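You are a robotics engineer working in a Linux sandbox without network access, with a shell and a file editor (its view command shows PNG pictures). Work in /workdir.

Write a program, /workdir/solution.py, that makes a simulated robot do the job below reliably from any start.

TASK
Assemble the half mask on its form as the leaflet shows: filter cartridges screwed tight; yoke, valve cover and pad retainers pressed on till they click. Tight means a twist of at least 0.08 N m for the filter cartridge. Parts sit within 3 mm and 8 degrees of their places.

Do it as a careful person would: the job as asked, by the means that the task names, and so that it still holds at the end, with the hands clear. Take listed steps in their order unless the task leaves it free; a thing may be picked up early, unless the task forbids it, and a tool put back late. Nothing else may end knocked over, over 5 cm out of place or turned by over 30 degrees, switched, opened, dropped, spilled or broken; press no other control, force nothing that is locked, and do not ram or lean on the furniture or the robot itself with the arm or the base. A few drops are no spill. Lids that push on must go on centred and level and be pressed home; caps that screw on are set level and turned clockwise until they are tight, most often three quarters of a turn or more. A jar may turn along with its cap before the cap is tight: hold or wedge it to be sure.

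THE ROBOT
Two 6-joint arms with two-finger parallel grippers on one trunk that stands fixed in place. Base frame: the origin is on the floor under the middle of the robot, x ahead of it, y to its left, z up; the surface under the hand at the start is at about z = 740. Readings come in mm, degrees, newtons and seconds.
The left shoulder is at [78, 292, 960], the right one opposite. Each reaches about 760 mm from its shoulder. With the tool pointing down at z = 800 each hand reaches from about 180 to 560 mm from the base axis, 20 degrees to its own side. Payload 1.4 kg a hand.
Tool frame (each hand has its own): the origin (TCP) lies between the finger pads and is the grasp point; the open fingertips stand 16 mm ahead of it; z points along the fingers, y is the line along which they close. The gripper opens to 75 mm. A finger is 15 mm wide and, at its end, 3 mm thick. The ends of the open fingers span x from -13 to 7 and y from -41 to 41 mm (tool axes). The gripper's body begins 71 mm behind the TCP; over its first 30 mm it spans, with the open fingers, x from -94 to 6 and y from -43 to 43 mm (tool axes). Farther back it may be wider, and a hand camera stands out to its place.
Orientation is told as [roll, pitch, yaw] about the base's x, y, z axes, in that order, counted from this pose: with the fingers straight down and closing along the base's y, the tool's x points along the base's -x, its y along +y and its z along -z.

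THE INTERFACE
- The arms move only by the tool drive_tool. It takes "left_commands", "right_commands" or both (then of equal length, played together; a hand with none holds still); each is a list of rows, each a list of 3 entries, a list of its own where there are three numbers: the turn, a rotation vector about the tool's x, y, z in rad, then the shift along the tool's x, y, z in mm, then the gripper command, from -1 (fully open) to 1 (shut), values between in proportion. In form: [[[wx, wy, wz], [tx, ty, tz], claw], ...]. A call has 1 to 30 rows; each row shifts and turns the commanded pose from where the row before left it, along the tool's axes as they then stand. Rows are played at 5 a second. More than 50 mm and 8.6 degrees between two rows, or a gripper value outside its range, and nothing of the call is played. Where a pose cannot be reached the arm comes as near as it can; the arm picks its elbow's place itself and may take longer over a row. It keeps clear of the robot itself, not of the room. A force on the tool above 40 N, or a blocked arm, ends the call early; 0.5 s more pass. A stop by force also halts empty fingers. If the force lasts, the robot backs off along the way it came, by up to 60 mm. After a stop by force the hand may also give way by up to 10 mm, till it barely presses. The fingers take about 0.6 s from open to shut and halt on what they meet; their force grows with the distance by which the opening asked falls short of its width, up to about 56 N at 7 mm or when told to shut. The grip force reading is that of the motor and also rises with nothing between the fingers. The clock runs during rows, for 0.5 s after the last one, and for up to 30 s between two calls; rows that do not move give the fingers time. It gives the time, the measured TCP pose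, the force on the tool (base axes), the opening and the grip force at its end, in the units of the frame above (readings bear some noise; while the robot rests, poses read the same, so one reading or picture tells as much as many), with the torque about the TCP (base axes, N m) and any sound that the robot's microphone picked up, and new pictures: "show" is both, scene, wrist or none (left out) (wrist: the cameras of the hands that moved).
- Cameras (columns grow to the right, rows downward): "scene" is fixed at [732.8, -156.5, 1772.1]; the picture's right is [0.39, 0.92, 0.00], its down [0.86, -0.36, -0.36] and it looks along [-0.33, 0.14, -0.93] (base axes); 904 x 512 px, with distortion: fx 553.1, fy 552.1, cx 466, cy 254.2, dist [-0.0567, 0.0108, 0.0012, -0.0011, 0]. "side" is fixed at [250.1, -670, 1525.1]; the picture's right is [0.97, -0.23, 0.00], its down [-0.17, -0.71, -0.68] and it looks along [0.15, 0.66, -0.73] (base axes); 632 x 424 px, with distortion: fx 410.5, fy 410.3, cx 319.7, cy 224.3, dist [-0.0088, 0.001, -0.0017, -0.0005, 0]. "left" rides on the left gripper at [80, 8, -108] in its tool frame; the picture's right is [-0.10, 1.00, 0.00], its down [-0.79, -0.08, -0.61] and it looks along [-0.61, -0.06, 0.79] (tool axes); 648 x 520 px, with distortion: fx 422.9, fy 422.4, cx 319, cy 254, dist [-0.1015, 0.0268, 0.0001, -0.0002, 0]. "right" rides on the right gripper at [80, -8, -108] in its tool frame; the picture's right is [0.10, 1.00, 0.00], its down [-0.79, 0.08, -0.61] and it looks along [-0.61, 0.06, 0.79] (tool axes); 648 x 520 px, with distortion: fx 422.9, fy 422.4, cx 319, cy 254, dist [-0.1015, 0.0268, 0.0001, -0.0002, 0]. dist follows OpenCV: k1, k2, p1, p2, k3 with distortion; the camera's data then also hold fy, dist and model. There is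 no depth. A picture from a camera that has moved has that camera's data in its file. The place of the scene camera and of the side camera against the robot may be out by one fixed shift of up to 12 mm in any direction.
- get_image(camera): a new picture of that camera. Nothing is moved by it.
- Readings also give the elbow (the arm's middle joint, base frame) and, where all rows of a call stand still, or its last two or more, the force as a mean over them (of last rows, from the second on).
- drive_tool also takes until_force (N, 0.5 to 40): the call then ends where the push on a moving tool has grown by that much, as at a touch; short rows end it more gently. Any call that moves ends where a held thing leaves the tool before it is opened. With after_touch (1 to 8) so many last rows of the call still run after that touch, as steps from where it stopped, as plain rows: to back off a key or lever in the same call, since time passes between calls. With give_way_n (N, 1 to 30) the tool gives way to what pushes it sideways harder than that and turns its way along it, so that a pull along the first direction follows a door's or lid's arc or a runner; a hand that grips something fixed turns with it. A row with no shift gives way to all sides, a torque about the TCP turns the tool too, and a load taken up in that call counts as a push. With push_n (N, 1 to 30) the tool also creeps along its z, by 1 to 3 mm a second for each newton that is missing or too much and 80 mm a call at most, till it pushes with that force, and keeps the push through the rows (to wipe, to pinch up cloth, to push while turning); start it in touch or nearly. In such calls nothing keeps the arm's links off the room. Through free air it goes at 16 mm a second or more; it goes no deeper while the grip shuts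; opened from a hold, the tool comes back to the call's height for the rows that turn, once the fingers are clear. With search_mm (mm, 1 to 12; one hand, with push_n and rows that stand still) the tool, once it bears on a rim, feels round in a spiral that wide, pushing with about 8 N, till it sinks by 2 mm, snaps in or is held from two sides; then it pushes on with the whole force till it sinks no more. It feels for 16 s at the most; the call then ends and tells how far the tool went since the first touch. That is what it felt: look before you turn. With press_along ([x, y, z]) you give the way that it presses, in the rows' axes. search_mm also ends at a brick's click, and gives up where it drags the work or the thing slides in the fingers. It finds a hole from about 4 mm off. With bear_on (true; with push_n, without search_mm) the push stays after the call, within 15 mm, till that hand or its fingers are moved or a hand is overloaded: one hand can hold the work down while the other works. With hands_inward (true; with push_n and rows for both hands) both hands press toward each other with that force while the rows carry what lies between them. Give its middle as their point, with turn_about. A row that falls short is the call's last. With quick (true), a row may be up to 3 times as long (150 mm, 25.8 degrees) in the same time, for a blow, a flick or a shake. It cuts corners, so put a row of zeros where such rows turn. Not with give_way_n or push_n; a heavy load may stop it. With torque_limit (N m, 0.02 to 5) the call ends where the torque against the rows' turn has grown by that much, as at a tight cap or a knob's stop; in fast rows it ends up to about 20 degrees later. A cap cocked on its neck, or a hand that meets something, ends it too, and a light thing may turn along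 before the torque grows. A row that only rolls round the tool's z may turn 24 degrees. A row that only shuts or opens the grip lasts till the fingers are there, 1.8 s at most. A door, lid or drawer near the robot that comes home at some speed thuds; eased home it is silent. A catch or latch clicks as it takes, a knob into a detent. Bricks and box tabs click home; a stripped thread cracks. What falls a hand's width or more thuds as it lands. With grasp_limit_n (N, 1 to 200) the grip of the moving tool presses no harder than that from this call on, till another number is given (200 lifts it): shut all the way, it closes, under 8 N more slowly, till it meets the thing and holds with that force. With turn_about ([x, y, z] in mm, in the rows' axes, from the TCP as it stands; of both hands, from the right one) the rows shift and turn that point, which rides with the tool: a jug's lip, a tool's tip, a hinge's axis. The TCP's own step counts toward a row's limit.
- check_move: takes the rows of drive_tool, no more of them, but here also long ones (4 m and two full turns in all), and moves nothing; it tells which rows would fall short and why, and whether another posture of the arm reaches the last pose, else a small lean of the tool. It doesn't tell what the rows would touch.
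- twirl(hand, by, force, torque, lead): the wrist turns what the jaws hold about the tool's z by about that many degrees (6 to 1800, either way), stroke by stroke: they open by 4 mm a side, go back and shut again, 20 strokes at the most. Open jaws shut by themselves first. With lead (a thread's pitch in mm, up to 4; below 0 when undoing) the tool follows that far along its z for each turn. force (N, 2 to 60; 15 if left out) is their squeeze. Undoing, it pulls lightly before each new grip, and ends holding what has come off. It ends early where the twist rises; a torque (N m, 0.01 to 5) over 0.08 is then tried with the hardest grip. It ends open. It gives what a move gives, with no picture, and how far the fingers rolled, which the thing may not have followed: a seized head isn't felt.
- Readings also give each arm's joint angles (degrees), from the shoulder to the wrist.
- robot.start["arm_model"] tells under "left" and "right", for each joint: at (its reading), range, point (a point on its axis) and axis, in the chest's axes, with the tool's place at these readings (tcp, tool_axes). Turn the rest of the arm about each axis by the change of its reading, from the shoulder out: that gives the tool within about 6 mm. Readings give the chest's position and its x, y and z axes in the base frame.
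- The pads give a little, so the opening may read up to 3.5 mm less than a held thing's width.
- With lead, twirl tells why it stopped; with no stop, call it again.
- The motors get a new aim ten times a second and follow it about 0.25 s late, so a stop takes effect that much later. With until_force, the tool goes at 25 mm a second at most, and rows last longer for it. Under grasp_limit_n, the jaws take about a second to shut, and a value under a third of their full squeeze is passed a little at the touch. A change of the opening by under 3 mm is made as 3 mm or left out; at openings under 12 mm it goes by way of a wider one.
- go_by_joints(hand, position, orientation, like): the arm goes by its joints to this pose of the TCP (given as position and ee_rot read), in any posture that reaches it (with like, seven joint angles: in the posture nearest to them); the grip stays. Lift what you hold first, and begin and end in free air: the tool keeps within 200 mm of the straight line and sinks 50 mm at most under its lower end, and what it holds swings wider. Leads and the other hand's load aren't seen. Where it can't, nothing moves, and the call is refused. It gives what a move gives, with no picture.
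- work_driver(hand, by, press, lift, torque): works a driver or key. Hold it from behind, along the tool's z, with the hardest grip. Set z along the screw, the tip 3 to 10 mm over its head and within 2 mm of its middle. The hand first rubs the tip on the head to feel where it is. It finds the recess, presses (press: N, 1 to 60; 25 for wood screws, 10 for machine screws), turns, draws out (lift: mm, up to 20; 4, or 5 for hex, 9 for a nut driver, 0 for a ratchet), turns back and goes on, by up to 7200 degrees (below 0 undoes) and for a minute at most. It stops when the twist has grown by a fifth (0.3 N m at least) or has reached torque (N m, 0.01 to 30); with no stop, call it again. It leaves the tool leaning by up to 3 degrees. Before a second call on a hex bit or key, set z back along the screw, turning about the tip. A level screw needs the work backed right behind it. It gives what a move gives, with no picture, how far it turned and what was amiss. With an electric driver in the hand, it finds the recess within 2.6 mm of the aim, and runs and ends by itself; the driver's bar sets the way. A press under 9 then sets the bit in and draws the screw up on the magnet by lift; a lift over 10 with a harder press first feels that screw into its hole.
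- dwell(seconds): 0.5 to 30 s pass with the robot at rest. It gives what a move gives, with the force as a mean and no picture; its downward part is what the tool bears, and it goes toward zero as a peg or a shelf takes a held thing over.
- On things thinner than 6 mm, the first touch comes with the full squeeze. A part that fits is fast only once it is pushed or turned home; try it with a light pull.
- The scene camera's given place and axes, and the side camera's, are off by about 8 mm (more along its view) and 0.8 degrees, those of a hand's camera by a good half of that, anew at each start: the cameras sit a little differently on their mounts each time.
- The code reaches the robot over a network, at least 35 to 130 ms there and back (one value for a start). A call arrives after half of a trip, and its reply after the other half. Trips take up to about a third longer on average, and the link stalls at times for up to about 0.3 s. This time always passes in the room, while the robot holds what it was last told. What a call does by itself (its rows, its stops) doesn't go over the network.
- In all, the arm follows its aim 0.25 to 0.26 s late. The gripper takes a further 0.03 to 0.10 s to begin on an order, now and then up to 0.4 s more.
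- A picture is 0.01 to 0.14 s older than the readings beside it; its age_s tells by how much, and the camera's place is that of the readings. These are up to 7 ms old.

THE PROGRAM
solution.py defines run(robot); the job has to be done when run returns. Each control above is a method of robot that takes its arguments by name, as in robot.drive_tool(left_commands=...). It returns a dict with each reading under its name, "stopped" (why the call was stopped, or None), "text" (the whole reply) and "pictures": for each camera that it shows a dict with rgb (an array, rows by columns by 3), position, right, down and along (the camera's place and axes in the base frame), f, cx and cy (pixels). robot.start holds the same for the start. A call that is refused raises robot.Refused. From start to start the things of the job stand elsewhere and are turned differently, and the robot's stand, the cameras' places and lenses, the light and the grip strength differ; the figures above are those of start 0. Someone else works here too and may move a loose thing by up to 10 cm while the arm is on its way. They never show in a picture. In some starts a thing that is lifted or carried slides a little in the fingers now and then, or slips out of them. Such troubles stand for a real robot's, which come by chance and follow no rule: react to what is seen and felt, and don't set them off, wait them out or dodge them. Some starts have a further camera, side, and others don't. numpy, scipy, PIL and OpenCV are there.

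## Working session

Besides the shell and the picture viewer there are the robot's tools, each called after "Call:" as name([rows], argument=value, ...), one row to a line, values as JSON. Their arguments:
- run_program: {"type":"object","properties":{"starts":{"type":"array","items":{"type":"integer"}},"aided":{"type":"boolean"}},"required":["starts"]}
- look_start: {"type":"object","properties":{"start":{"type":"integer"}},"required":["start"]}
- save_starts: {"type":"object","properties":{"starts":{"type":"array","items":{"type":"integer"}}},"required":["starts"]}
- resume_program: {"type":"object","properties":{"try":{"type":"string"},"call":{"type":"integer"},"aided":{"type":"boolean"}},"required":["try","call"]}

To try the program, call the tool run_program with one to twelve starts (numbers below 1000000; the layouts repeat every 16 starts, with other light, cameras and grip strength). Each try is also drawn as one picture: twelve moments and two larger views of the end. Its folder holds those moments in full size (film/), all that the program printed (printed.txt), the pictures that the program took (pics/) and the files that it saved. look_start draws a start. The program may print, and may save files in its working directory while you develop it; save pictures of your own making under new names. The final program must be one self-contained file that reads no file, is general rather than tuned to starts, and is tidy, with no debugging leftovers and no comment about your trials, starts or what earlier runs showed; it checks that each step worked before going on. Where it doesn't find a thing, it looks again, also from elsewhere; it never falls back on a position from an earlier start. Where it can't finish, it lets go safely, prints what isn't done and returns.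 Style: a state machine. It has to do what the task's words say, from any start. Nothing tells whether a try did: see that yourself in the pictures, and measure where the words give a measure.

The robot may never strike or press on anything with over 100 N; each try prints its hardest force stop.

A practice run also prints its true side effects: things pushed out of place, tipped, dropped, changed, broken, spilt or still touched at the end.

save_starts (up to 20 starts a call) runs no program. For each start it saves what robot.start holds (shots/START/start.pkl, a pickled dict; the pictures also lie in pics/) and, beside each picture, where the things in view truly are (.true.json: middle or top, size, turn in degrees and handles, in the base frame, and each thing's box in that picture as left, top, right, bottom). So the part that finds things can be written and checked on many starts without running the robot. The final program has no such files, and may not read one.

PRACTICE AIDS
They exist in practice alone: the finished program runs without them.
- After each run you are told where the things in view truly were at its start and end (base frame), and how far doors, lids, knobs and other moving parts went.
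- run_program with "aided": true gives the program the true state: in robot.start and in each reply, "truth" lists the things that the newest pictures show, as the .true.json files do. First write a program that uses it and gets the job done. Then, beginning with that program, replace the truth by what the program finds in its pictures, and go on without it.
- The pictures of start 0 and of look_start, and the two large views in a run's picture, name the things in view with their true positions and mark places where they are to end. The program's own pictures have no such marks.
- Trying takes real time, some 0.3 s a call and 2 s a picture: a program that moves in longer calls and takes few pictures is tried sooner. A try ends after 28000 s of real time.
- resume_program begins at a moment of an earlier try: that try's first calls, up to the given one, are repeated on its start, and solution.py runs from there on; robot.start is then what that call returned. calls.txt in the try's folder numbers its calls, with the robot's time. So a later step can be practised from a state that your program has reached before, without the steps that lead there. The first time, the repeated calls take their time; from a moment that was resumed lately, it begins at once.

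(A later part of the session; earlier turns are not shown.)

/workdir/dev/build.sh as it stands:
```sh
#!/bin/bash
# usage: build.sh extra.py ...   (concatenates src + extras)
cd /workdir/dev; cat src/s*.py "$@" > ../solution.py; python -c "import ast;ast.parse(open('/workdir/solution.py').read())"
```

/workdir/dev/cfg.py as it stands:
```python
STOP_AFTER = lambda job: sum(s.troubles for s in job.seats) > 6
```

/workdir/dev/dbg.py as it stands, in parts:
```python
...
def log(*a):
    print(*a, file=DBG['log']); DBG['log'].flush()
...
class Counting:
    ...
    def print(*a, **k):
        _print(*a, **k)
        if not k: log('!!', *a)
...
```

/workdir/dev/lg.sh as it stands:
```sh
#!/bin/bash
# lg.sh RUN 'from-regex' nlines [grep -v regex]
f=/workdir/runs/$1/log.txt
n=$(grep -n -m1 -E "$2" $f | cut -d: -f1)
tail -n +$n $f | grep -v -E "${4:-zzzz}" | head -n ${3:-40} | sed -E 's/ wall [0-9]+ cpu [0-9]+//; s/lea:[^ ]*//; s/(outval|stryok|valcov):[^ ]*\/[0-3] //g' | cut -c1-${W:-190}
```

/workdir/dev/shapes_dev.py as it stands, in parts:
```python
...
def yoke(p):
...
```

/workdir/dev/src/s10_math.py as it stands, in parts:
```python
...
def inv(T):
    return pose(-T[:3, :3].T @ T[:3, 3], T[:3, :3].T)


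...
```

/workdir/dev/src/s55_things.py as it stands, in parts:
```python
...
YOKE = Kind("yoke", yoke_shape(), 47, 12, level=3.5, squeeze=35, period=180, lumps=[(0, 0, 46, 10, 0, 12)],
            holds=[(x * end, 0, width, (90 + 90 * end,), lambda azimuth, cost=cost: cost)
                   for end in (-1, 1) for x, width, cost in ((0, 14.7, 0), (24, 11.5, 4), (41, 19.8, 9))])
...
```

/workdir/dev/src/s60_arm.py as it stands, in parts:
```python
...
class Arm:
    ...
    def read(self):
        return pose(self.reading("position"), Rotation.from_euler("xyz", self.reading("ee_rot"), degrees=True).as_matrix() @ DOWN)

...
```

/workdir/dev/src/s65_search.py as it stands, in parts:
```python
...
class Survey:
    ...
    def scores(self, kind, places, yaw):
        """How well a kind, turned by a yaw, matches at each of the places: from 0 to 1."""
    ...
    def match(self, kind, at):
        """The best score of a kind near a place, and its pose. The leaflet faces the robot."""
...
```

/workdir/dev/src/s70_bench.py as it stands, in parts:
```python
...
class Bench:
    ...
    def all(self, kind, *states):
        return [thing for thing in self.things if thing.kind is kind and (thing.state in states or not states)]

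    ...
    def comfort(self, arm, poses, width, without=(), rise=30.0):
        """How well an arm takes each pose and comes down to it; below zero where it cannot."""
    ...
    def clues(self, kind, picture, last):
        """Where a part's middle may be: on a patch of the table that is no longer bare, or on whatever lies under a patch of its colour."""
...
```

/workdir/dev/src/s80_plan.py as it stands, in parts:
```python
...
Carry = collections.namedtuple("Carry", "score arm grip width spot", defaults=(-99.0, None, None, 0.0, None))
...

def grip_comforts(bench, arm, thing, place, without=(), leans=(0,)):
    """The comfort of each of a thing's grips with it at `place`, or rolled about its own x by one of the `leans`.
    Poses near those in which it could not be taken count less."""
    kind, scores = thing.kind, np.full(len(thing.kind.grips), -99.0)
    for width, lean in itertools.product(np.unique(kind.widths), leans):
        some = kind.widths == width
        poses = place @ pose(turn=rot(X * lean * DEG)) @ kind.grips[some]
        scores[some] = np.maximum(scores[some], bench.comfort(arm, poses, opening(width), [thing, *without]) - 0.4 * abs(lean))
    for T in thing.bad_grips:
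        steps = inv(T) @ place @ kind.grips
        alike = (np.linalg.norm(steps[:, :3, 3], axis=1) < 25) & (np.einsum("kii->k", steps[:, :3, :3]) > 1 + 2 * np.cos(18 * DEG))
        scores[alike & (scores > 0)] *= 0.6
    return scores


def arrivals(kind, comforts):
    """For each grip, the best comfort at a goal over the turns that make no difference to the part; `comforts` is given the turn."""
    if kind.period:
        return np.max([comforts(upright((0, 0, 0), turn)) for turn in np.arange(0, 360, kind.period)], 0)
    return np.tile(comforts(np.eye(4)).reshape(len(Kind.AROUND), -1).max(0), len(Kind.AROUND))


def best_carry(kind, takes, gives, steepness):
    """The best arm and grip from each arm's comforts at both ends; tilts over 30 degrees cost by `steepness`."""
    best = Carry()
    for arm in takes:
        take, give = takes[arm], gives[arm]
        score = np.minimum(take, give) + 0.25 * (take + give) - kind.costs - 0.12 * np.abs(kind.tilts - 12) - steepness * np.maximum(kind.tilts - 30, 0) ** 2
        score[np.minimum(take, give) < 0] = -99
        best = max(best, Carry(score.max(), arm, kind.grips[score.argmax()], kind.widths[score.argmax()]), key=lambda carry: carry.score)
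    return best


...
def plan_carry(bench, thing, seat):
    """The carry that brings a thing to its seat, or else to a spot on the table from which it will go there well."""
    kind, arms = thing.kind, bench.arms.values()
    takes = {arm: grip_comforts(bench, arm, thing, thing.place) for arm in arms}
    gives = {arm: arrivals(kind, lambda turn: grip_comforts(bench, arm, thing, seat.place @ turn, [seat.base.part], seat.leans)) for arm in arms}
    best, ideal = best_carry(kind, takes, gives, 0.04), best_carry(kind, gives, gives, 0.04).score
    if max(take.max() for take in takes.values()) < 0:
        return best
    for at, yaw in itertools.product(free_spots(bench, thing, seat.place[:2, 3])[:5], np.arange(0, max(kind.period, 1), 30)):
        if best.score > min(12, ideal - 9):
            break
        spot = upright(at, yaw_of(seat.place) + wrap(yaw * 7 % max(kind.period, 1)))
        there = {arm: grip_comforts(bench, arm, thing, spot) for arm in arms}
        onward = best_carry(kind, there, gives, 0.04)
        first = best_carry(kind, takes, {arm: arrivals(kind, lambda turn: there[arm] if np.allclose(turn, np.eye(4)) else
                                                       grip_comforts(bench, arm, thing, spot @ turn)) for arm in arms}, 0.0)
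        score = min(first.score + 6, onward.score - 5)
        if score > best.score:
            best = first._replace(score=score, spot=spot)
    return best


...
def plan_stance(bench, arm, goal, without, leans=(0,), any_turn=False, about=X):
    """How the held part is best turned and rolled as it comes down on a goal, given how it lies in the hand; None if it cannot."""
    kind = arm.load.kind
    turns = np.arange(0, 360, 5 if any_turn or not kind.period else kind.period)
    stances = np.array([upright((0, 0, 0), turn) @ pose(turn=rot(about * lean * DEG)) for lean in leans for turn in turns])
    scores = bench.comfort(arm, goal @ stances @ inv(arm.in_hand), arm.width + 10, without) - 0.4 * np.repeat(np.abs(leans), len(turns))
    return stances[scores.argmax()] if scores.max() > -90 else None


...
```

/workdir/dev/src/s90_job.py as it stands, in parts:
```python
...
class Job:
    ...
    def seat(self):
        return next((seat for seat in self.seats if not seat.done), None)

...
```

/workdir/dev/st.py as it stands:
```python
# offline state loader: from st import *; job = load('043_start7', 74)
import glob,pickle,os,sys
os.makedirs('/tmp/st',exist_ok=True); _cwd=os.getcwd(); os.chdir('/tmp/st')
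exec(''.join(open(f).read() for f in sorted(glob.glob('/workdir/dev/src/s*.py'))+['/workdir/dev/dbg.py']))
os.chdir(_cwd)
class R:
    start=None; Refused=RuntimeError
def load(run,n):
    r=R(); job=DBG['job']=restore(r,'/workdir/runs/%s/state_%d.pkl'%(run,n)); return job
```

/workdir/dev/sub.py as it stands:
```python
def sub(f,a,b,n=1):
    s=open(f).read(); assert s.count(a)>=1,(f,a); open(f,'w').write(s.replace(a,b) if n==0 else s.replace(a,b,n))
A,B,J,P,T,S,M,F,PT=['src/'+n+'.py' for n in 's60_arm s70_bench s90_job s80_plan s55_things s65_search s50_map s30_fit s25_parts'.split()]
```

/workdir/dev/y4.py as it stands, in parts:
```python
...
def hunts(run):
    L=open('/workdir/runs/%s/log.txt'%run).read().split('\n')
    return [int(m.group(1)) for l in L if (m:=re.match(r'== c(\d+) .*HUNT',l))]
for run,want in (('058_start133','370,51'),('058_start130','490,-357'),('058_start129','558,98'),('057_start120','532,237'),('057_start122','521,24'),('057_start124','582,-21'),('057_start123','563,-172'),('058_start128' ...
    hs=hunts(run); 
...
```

```bash
cd /workdir/dev; W=150 ./lg.sh 058_start143 'OFFER yoke' 75 'reply.*(far|felt)|things|RECOVER|CHOOSE|see facepiece OK|load yoke OK'
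```

```text
== c109 t196 OFFER yoke left | masfac:555,-20,783/-90/0 stryok:368,208,771/169/0
   sight [-0.79 -0.24 31.45] [-20.    0.   -0.2]
      settle 2 [-0.  -0.3  0.9]
   sight [-0.78  0.21 15.36] [-19.8   0.1  -0.1]
      jump miss [-2.5  1.4 -7. ] F [0.6, 0.0, 0.0]
      settle 8 [ 0.1 -0.2  1.1]
   sight [-0.26 -0.63 16.95] [-20.2   0.1   0.2]
      settle 1 [-0.2 -0.4 -0.2]
   sight [-0.13  0.46 14.87] [-19.9  -0.   -0. ]
   sight [0.21 0.57 7.88] [-19.7  -0.1   0.1]
      relax [] moved [-0.1  0.3  1. ]
      grip [25.1] moved [-0.1 -0.5 -1.6]
== c142 t230 INSPECT yoke left | masfac:555,-20,783/-90/0 stryok:593,-21,815/90/20 
    v029 see yoke OK s 0.56 n 207 sur 2.0 at [591.1 -40.1 803.8] 88.3 drift [ 1.6  2.7 -0.9]
   measure yoke [-5.74  4.56  1.09]
      grip [75] moved [ 0.1 -0.2  2.5]
    v030 see yoke OK s 0.61 n 326 sur 1.2 at [593.  -38.9 803.7] 87.7 drift [-0.8  0.2 -1.3]
   measure yoke [-1.93 -0.75  2.46]
== c146 t237 PRESS yoke left | masfac:554,-20,783/-90/0 stryok:593,-20,813/90/31 
      settle 3 [ 0.9 -0.3  0. ]
      settle 3 [ 0.3 -0.8 -1.3]
      work 3 [ 0.5  0.2 -6. ] F [2.6, 2.2, 5.9] T [-0.09, 0.11, -0.03] az 11 None
      work 3 [  0.8   0.4 -10. ] F [1.8, 1.2, 7.9] T [-0.06, -0.01, -0.03] az 11 None
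      work 3 [  1.    0.5 -13. ] F [-0.9, 0.3, 10.7] T [-0.09, 0.04, -0.01] az 11 None
      work 3 [  1.3   0.6 -16. ] F [-2.4, -0.4, 12.3] T [0.05, 0.05, 0.0] az 11 None
      work 3 [  1.5   0.7 -19. ] F [-2.5, -1.8, 14.7] T [0.07, 0.09, 0.01] az 11 None
  t=275 c171 STOPPED stopped in row 5 (right hand): the arm was blocked (hand on something outside); the commanded pose is now the measured one
  t=275 c171 reply {'stopped in row 5 (right hand)': 'the arm was blocked (hand on something outside); the commanded pose is now the measured one'}
      work 3 [  1.7   0.9 -22. ] F [-2.3, -1.4, -0.2] T [-0.01, -0.09, 0.01] az 10 stopped in row 5 (right hand): the arm was blocked (hand on somethi
!! PRESS: the yoke did not click home
      grip [33.1] moved [1.6 0.6 4.5]
== c174 t281 SURVEY yoke right | masfac:554,-20,783/-91/0 stryok:592,-19,816/79/27 
== c176 t287 INSPECT yoke right | masfac:554,-20,783/-91/0 stryok:593,-13,814/58/35
    v033 see facepiece FAIL s 0.84 n 15 sur 3.2 at [551.4 -37.  750.3] -2.2 drift [0. 0. 0.]
    v033 see yoke FAIL s 0.00 n 0 sur 0.0 at [592.4 -38.5 802.9] 87.8 drift [0. 0. 0.]
   measure yoke None
    v034 see yoke FAIL s 0.42 n 312 sur 1.3 at [592.4 -38.5 802.9] 87.8 drift [-0.6 -0.9 -0.2]
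   measure yoke None
    v035 see yoke OK s 0.47 n 296 sur 2.3 at [593.6 -38.  803.9] 85.8 drift [-1.7 -1.5 -1.1]
   measure yoke [ 2.73 -2.79  2.72]
    v036 see yoke FAIL s 0.41 n 308 sur 1.0 at [592.4 -38.8 803. ] 87.3 drift [-0.5 -0.8 -0. ]
   measure yoke None
== c186 t305 RETAKE yoke left | masfac:554,-20,783/-91/0 stryok:593,-13,814/58/35 
!! The yoke is not on its seat.
      grip [37.7] moved [-0.8  0.1  0.3]
      jump miss [ 0.4 -0.6 11.4] F [-1.6, 0.3, 4.5]
!! RETAKE: something is in the hand's way
      grip [49.7] moved [-0.7  0.5 -5.2]
== c193 t320 SURVEY yoke left | masfac:554,-20,783/-91/0 stryok:593,-13,814/58/35 
== c199 t337 HUNT yoke left | masfac:554,-20,783/-91/0 stryok:592,-13,814/63/36
    v038 anyhow [693.  54. 745.] -> 0.76 [691.  64. 764.] lean 29 | masfac:554,-20,783/-91/0 stryok:592,-13,814/63/36 
    v039 anyhow [598. -10. 811.] -> 0.86 [589. -34. 814.] lean 36 | masfac:554,-20,783/-91/0 stryok:592,-13,814/63/36 
      grip [75] moved [ 0.7 -0.2  0.2]
    v040 see yoke OK s 0.89 n 323 sur 0.3 at [591.8 -33.8 810.1] 65.4 drift [-0. -0. -0.]
  plan yoke [591.82 -33.78] -22.0 right tilt 53 w 14.7 stray 36 spot None
== c211 t381 FETCH yoke right | masfac:554,-20,783/-91/0 stryok:592,-13,814/63/36 
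    v041 see yoke OK s 0.76 n 299 sur 0.6 at [595.  -33.5 810.4] 65.4 drift [-0.  0. -0.]
      jump miss [-4.5 -1.1 -6.1] F [13.5, 5.9, 0.7]
      settle 2 [ 0.1 -0.7 -3. ]
    v042 see yoke OK s 0.78 n 226 sur 0.2 at [595.3 -34.2 810.6] 65.5 drift [ 0. -0.  0.]
      jump miss [0.7 1.5 6.3] F [7.6, 2.7, 1.9]
      settle 4 [-0.9 -0.6 -2.4]
    v043 see yoke OK s 0.68 n 66 sur 1.5 at [592.  -37.2 810.7] 66.4 drift [ 0. -0. -0.]
      settle 2 [0.  0.4 1.1]
    v044 see yoke OK s 0.81 n 82 sur 0.9 at [593.7 -35.8 809.5] 65.8 drift [-0.  0. -0.]
      settle 2 [ 0.4 -0.7 -0.5]
    v045 see yoke OK s 0.69 n 68 sur 1.3 at [590.9 -37.1 811.4] 66.5 drift [ 0.  0. -0.]
      settle 4 [-1.2  0.7 -2.7]
    v046 see yoke OK s 0.62 n 85 sur 0.6 at [593.  -37.1 810.7] 66.5 drift [ 0. -0. -0.]
      relax [] moved [-1.2 -0.2 -2.4]
      grip [0] moved [3.  0.8 4.6]
== c252 t419 STAGE yoke right | masfac:554,-20,783/-91/0 stryok:586,-16,830/69/38 
      relax [] moved [-0.1  0.2  0.7]
      grip [33.8] moved [-3.7  1.6  4.1]
    v049 see yoke OK s 0.70 n 245 sur 1.5 at [350.3   4.4 740.3] 62.0 drift [ 0.7 -0.5 -0.3]
```

```bash
cd /workdir/runs; cat > /workdir/dev/y5.py <<'E'
import re,glob
for f in sorted(glob.glob('/workdir/runs/04[89]*/log.txt')+glob.glob('/workdir/runs/05[278]*/log.txt')+glob.glob('/workdir/runs/059*/log.txt')+glob.glob('/workdir/runs/06*/log.txt')):
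    L=open(f).read().split('\n'); out=[]; on=False; last=None; plan=None
    for l in L:
        if l.startswith('  plan yoke'): plan=' '.join(l.split(']')[1].split()[:6])
        if l.startswith('=='):
            on='OFFER yoke' in l
            if last and not on:
                out.append('%s z%.1f lean%.0f'%(plan,last[0],last[1])); last=None
            m=re.search(r'(PRESS|RETAKE) yoke.*stryok:[-\d]+,[-\d]+,(\d+)/[-\d]+/(\d+)',l)
            if m: out.append('%s@%s/%s'%(m.group(1)[0],m.group(2),m.group(3)))
            elif 'PRESS yoke' in l: out.append('P')
        if on and l.startswith('   sight'):
            v=[float(x) for x in re.findall(r'-?\d+\.?\d*',l)]; last=(v[2],v[3])
        if l.startswith('!!') and 'yoke' in l and 'not where' not in l: out.append('!'+l[3:9])
    s=int(f.split('start')[1].split('/')[0])
    print('%2d'%(s%16),f.split('/')[3][:3],' '.join(out))
E
python /workdir/dev/y5.py | sort | cut -c1-170
```

```text
 0 052 5.6 left tilt 35.0 w 14.7 z5.8 lean-20 P@809/0
 0 058 5.3 left tilt 35 w 14.7 z5.8 lean-20 P@813/22
 1 048 13.4 right tilt 29.0 w 14.7 z5.7 lean-12 P@809/0
 1 052 11.6 right tilt 23.0 w 14.7 z5.5 lean-16 P@809/0
 1 058 
 2 052 14.3 right tilt 23.0 w 14.7 z5.8 lean-12 P@809/0
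 2 058 
 3 052 10.6 right tilt 29.0 w 14.7 z5.5 lean0 P@809/0
 3 058 7.4 right tilt 35 w 14.7 z5.4 lean-16 P@809/0
 4 048 0.6 left tilt 41.0 w 11.5 z5.8 lean-12 P@809/0
 4 049 !FETCH: 6.4 left tilt 35.0 w 14.7 z5.7 lean0 P@813/20
 4 052 -1.0 left tilt 41.0 w 11.5 z5.2 lean-16 P@809/0
 4 058 1.7 left tilt 38 w 11.5 z6.8 lean-6 P@809/0
 5 049 13.3 left tilt 23.0 w 14.7 z5.2 lean0 P@809/0
 5 052 13.7 left tilt 23.0 w 14.7 z6.0 lean-0 P@809/0
 5 058 13.6 left tilt 23 w 14.7 z5.7 lean0 P@809/0
 6 049 10.6 right tilt 26.0 w 14.7 z4.8 lean-16 P@809/0
 6 052 10.7 right tilt 26.0 w 14.7 z5.3 lean-16 P@809/0
 6 058 10.5 right tilt 29 w 14.7 z5.7 lean-16 P@809/0
 7 049 13.4 right tilt 20.0 w 14.7 z7.7 lean-12 P@809/0
 7 052 13.4 right tilt 20.0 w 14.7 z5.8 lean-12 P@809/0
 8 049 7.4 right tilt 35.0 w 14.7 z5.6 lean-16 P@809/0 !PRESS: P@809/0
 8 057 3.7 left tilt 35 w 14.7 z7.7 lean-20 P@813/29
 9 048 11.3 right tilt 23.0 w 14.7 z6.0 lean0 P@809/0
 9 049 9.3 right tilt 14.0 w 14.7 z6.0 lean-0 !INSPEC !DRAG:  !DRAG:  !DRAG:  !DRAG:  !DRAG: 
 9 057 9.3 right tilt 14 w 14.7 z5.5 lean0 P@813/20
10 048 3.4 left tilt 35.0 w 11.5 z5.5 lean-20 P@813/20
10 049 0.6 left tilt 35.0 w 11.5 z6.1 lean-21 !INSPEC !DRAG:  !DRAG:  !DRAG:  !DRAG:  !DRAG: 
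10 057 !FETCH: !CHOOSE
11 048 
11 049 12.2 right tilt 29.0 w 14.7 z4.4 lean-12 P@809/0
11 057 12.2 right tilt 29 w 14.7 z5.8 lean-12 P@809/0
12 048 7.1 left tilt 35.0 w 14.7 z5.7 lean-20 P@813/20
12 052 4.3 left tilt 35.0 w 14.7 z5.7 lean-20 P@813/20
12 057 5.0 left tilt 35 w 14.7 z5.8 lean-23 P@813/23
13 048 12.3 right tilt 32.0 w 14.7 z5.7 lean-12 P@809/0
13 052 10.6 right tilt 29.0 w 14.7 z6.5 lean-16 P@809/0
13 057 11.1 right tilt 26 w 14.7 z5.5 lean-16 P@809/0
14 052 11.4 left tilt 26.0 w 14.7 z5.8 lean-16 P@809/0
14 057 11.4 left tilt 29 w 14.7 z5.7 lean-16 P@809/0
15 048 7.0 left tilt 35.0 w 14.7 z5.8 lean-21 P@813/21
15 052 3.5 left tilt 35.0 w 14.7 z7.2 lean-20 P@813/25
15 057 4.3 left tilt 35 w 14.7 z5.6 lean-19 R@813/19 !The yo 10.3 right tilt 32 w 14.7 z5.6 lean-0 P@809/0
15 058 3.6 left tilt 35 w 14.7 z7.9 lean-20 P@813/31 !PRESS: R@814/35 !The yo 11.1 right tilt 32 w 14.7 z5.7 lean-17 P@809/0
```

```bash
cd /workdir/dev; cat > y3.py <<'E'
from st import *
import re
def at(run,pat):
    return [int(m.group(1)) for l in open('/workdir/runs/%s/log.txt'%run) if (m:=re.match(r'== c(\d+) .*'+pat,l))][-1]
for run in ['052_start112','058_start128','052_start116','057_start120','057_start121','049_start106','052_start108','057_start124','052_start111','058_start143']:
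    n=[int(m.group(1)) for l in open('/workdir/runs/%s/log.txt'%run) if (m:=re.match(r'== c(\d+) .*FETCH yoke',l))][0]
    job=load(run,n); b=job.bench; th=b.all(YOKE)[0]; seat=job.seats[1]; out=[]
    for top in (20,16,12):
        seat.leans=tuple(range(-top,top+1,4)); c=plan_carry(b,th,seat)
        gives={arm: arrivals(YOKE, lambda turn: grip_comforts(b, arm, th, seat.place @ turn, [seat.base.part], seat.leans)) for arm in b.arms.values()}
        i=best_carry(YOKE,gives,gives,0.04); k=[np.allclose(g,i.grip) for g in YOKE.grips].index(True) if i.arm else 0
        out.append('%d: %.1f %s %s | ideal %.1f %s t%d give %.1f'%(top,c.score,c.arm and c.arm.hand[0],'stage' if c.spot is not None else 'direct',i.score,i.arm and i.arm.hand[0],YOKE.tilts[k],gives[i.arm][k] if i.arm else 0))
    print(int(run.split('start')[1])%16,'   '.join(out),flush=True)
E
python y3.py
```

```text
0 20: 5.6 l direct | ideal 5.7 r t35 give 6.3   16: 1.4 l direct | ideal 5.7 r t35 give 6.3   12: -4.6 l direct | ideal 3.3 r t-25 give 5.2
0 20: 5.3 l direct | ideal 6.5 r t35 give 6.8   16: 0.8 l direct | ideal 6.5 r t35 give 6.8   12: -5.6 l direct | ideal 3.0 r t38 give 5.8
4 20: -1.0 l direct | ideal 7.8 r t32 give 6.9   16: -1.0 l direct | ideal 7.8 r t32 give 6.9   12: -3.3 l direct | ideal 5.3 r t38 give 7.3
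8 20: 1.6 l direct | ideal 5.5 r t35 give 6.2   16: 1.6 l direct | ideal 5.5 r t35 give 6.2   12: -2.1 l stage | ideal 0.9 r t38 give 4.4
9 20: 4.3 l stage | ideal 7.2 r t32 give 6.5   16: 4.3 l stage | ideal 7.2 r t32 give 6.5   12: 0.2 l stage | ideal 2.6 r t35 give 4.2
10 20: 0.6 l direct | ideal 8.0 r t32 give 7.0   16: 5.6 l stage | ideal 8.0 r t32 give 7.0   12: 3.0 l stage | ideal 5.1 r t35 give 5.9
12 20: 4.5 l direct | ideal 8.4 r t32 give 7.3   16: -0.1 l direct | ideal 8.4 r t32 give 7.3   12: 3.7 l stage | ideal 6.5 r t35 give 6.8
12 20: 5.0 l direct | ideal 8.4 r t32 give 7.3   16: 0.5 l direct | ideal 8.4 r t32 give 7.3   12: 4.0 l stage | ideal 6.7 r t35 give 7.0
15 20: 3.5 l direct | ideal 7.9 r t32 give 7.0   16: 5.5 l stage | ideal 7.9 r t32 give 7.0   12: 3.3 l stage | ideal 5.5 r t38 give 7.4
15 20: 3.6 l direct | ideal 8.3 r t32 give 7.2   16: 5.9 l stage | ideal 8.3 r t32 give 7.2   12: 4.0 l stage | ideal 6.2 r t35 give 6.6
```

```bash
cd /workdir/dev; cat > y2.py <<'E'
from sub import *
sub(P,'''def grip_comforts(''','''def lean_cost(lean):
    """A yoke that is let go at over 16 degrees tends to stay wedged on its lug."""
    return 0.4 * np.abs(lean) + 2 * np.maximum(np.abs(lean) - 16, 0)


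def grip_comforts(''')
sub(P,"[thing, *without]) - 0.4 * abs(lean))","[thing, *without]) - lean_cost(lean))")
sub(P,"- 0.4 * np.repeat(np.abs(leans), len(turns))","- np.repeat(lean_cost(leans), len(turns))")
sub(P,"return stances[scores.argmax()] if scores.max() > -90 else None","return stances[scores.argmax()] if comforts.max() > 0 else None")
sub(P,"    scores = bench.comfort(arm, goal @ stances @ inv(arm.in_hand), arm.width + 10, without) - np.repeat(lean_cost(leans), len(turns))\n",
"    comforts = bench.comfort(arm, goal @ stances @ inv(arm.in_hand), arm.width + 10, without)\n    scores = comforts - np.repeat(lean_cost(leans), len(turns))\n")
sub(P,"min(12, ideal - 9)","min(12, ideal - 5.5)")
E
python y2.py; sed -i 's/for top in (20,16,12)/for top in (20,)/' y3.py; python y3.py; W=150 ./lg.sh 058_start134 '!! OFFER: the retainer' 1 >/dev/null;  n=$(grep -n -m1 "OFFER: the retainer or" /workdir/runs/058_start134/log.txt | cut -d: -f1); sed -n "$((n-16)),$((n))p" /workdir/runs/058_start134/log.txt | cut -c1-130
```

```text
0 20: 1.4 l direct | ideal 5.7 r t35 give 6.3
0 20: 4.2 l stage | ideal 6.5 r t35 give 6.8
4 20: 4.7 l stage | ideal 7.8 r t32 give 6.9
8 20: 1.6 l direct | ideal 5.5 r t35 give 6.2
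9 20: 4.3 l stage | ideal 7.2 r t32 give 6.5
10 20: 5.6 l stage | ideal 8.0 r t32 give 7.0
12 20: 5.6 l stage | ideal 8.4 r t32 give 7.3
12 20: 5.7 l stage | ideal 8.4 r t32 give 7.3
15 20: 5.5 l stage | ideal 7.9 r t32 give 7.0
15 20: 5.9 l stage | ideal 8.3 r t32 give 7.2
  plan retainer [ 251.36 -307.04] 14.4 right tilt -25 w 59 loose 0 spot None
== c928 t1534 wall 1573 cpu 214 FETCH retainer right | masfac:554,-120,783/-91/0 inlval:555,-159,820/91/0 inlval:556,-80,820/-65/0
      grip [75.] moved [0.2 0.  2.3]
    v171 see retainer OK s 0.84 n 258 sur 2.3 at [ 253.9 -308.1  739.5] 0.0 drift [-0.   0.  -1.8]
      settle 1 [-1.  -0.6 -1.7]
    v172 see retainer OK s 0.84 n 258 sur 1.2 at [ 254.1 -308.7  739.8] 0.0 drift [-0.1  0.5 -0.8]
      settle 2 [ 0.8  0.1 -0.1]
    v173 see retainer OK s 0.81 n 258 sur 0.6 at [ 254.1 -308.7  739.8] 0.0 drift [-0.3 -0.2 -0.5]
    v174 load retainer OK s 0.74 n 232 sur 1.1 moved [0.2 0.4 0.3] [-1.5  0.1 -0.7] w 57.7
== c945 t1558 wall 1590 cpu 215 OFFER retainer right | masfac:554,-120,783/-91/0 inlval:555,-159,820/91/0 inlval:556,-80,820/-65/0
    v175 see cartridge FAIL s 0.00 n 0 sur 0.0 at [ 563.4 -149.6  807.2] 0.0 drift [0. 0. 0.]
    v175 load retainer OK s 0.83 n 231 sur 1.1 moved [ 0.1 -0.4  0.3] [0.7 0.9 0.3] w 57.7
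    v176 see cartridge FAIL s 0.00 n 0 sur 0.0 at [ 563.4 -149.6  807.2] 0.0 drift [0. 0. 0.]
    v176 load retainer OK s 0.82 n 231 sur 1.2 moved [0. 0. 0.] [-0.1  0.1 -0. ] w 57.7
    v177 see cartridge FAIL s 0.00 n 0 sur 0.0 at [ 563.4 -149.6  807.2] 0.0 drift [0. 0. 0.]
    v177 load retainer OK s 0.82 n 231 sur 1.1 moved [-0. -0.  0.] [ 0.1 -0.   0. ] w 57.7
!! OFFER: the retainer or its seat is not to be seen
```

```bash
cd /workdir/dev; cat > y2.py <<'E'
from sub import *
sub(P,'''    """The best arm and grip from each arm's comforts at both ends; tilts over 30 degrees cost by `steepness`."""
    best = Carry()
''','''    """The best arm and grip from each arm's comforts at both ends. Tilts that give a poor view of a seat cost by `steepness`."""
    best, beyond = Carry(), kind.tilts - np.clip(kind.tilts, 0, 30)
''')
sub(P,"steepness * np.maximum(kind.tilts - 30, 0) ** 2","steepness * beyond ** 2")
E
python y2.py
cp -r src bak/src_059; echo "STOP_AFTER = lambda job: job.seat and job.seat.troubles > 8" > cfg.py; ./build.sh dbg.py cfg.py
```

```text
(no output)
```

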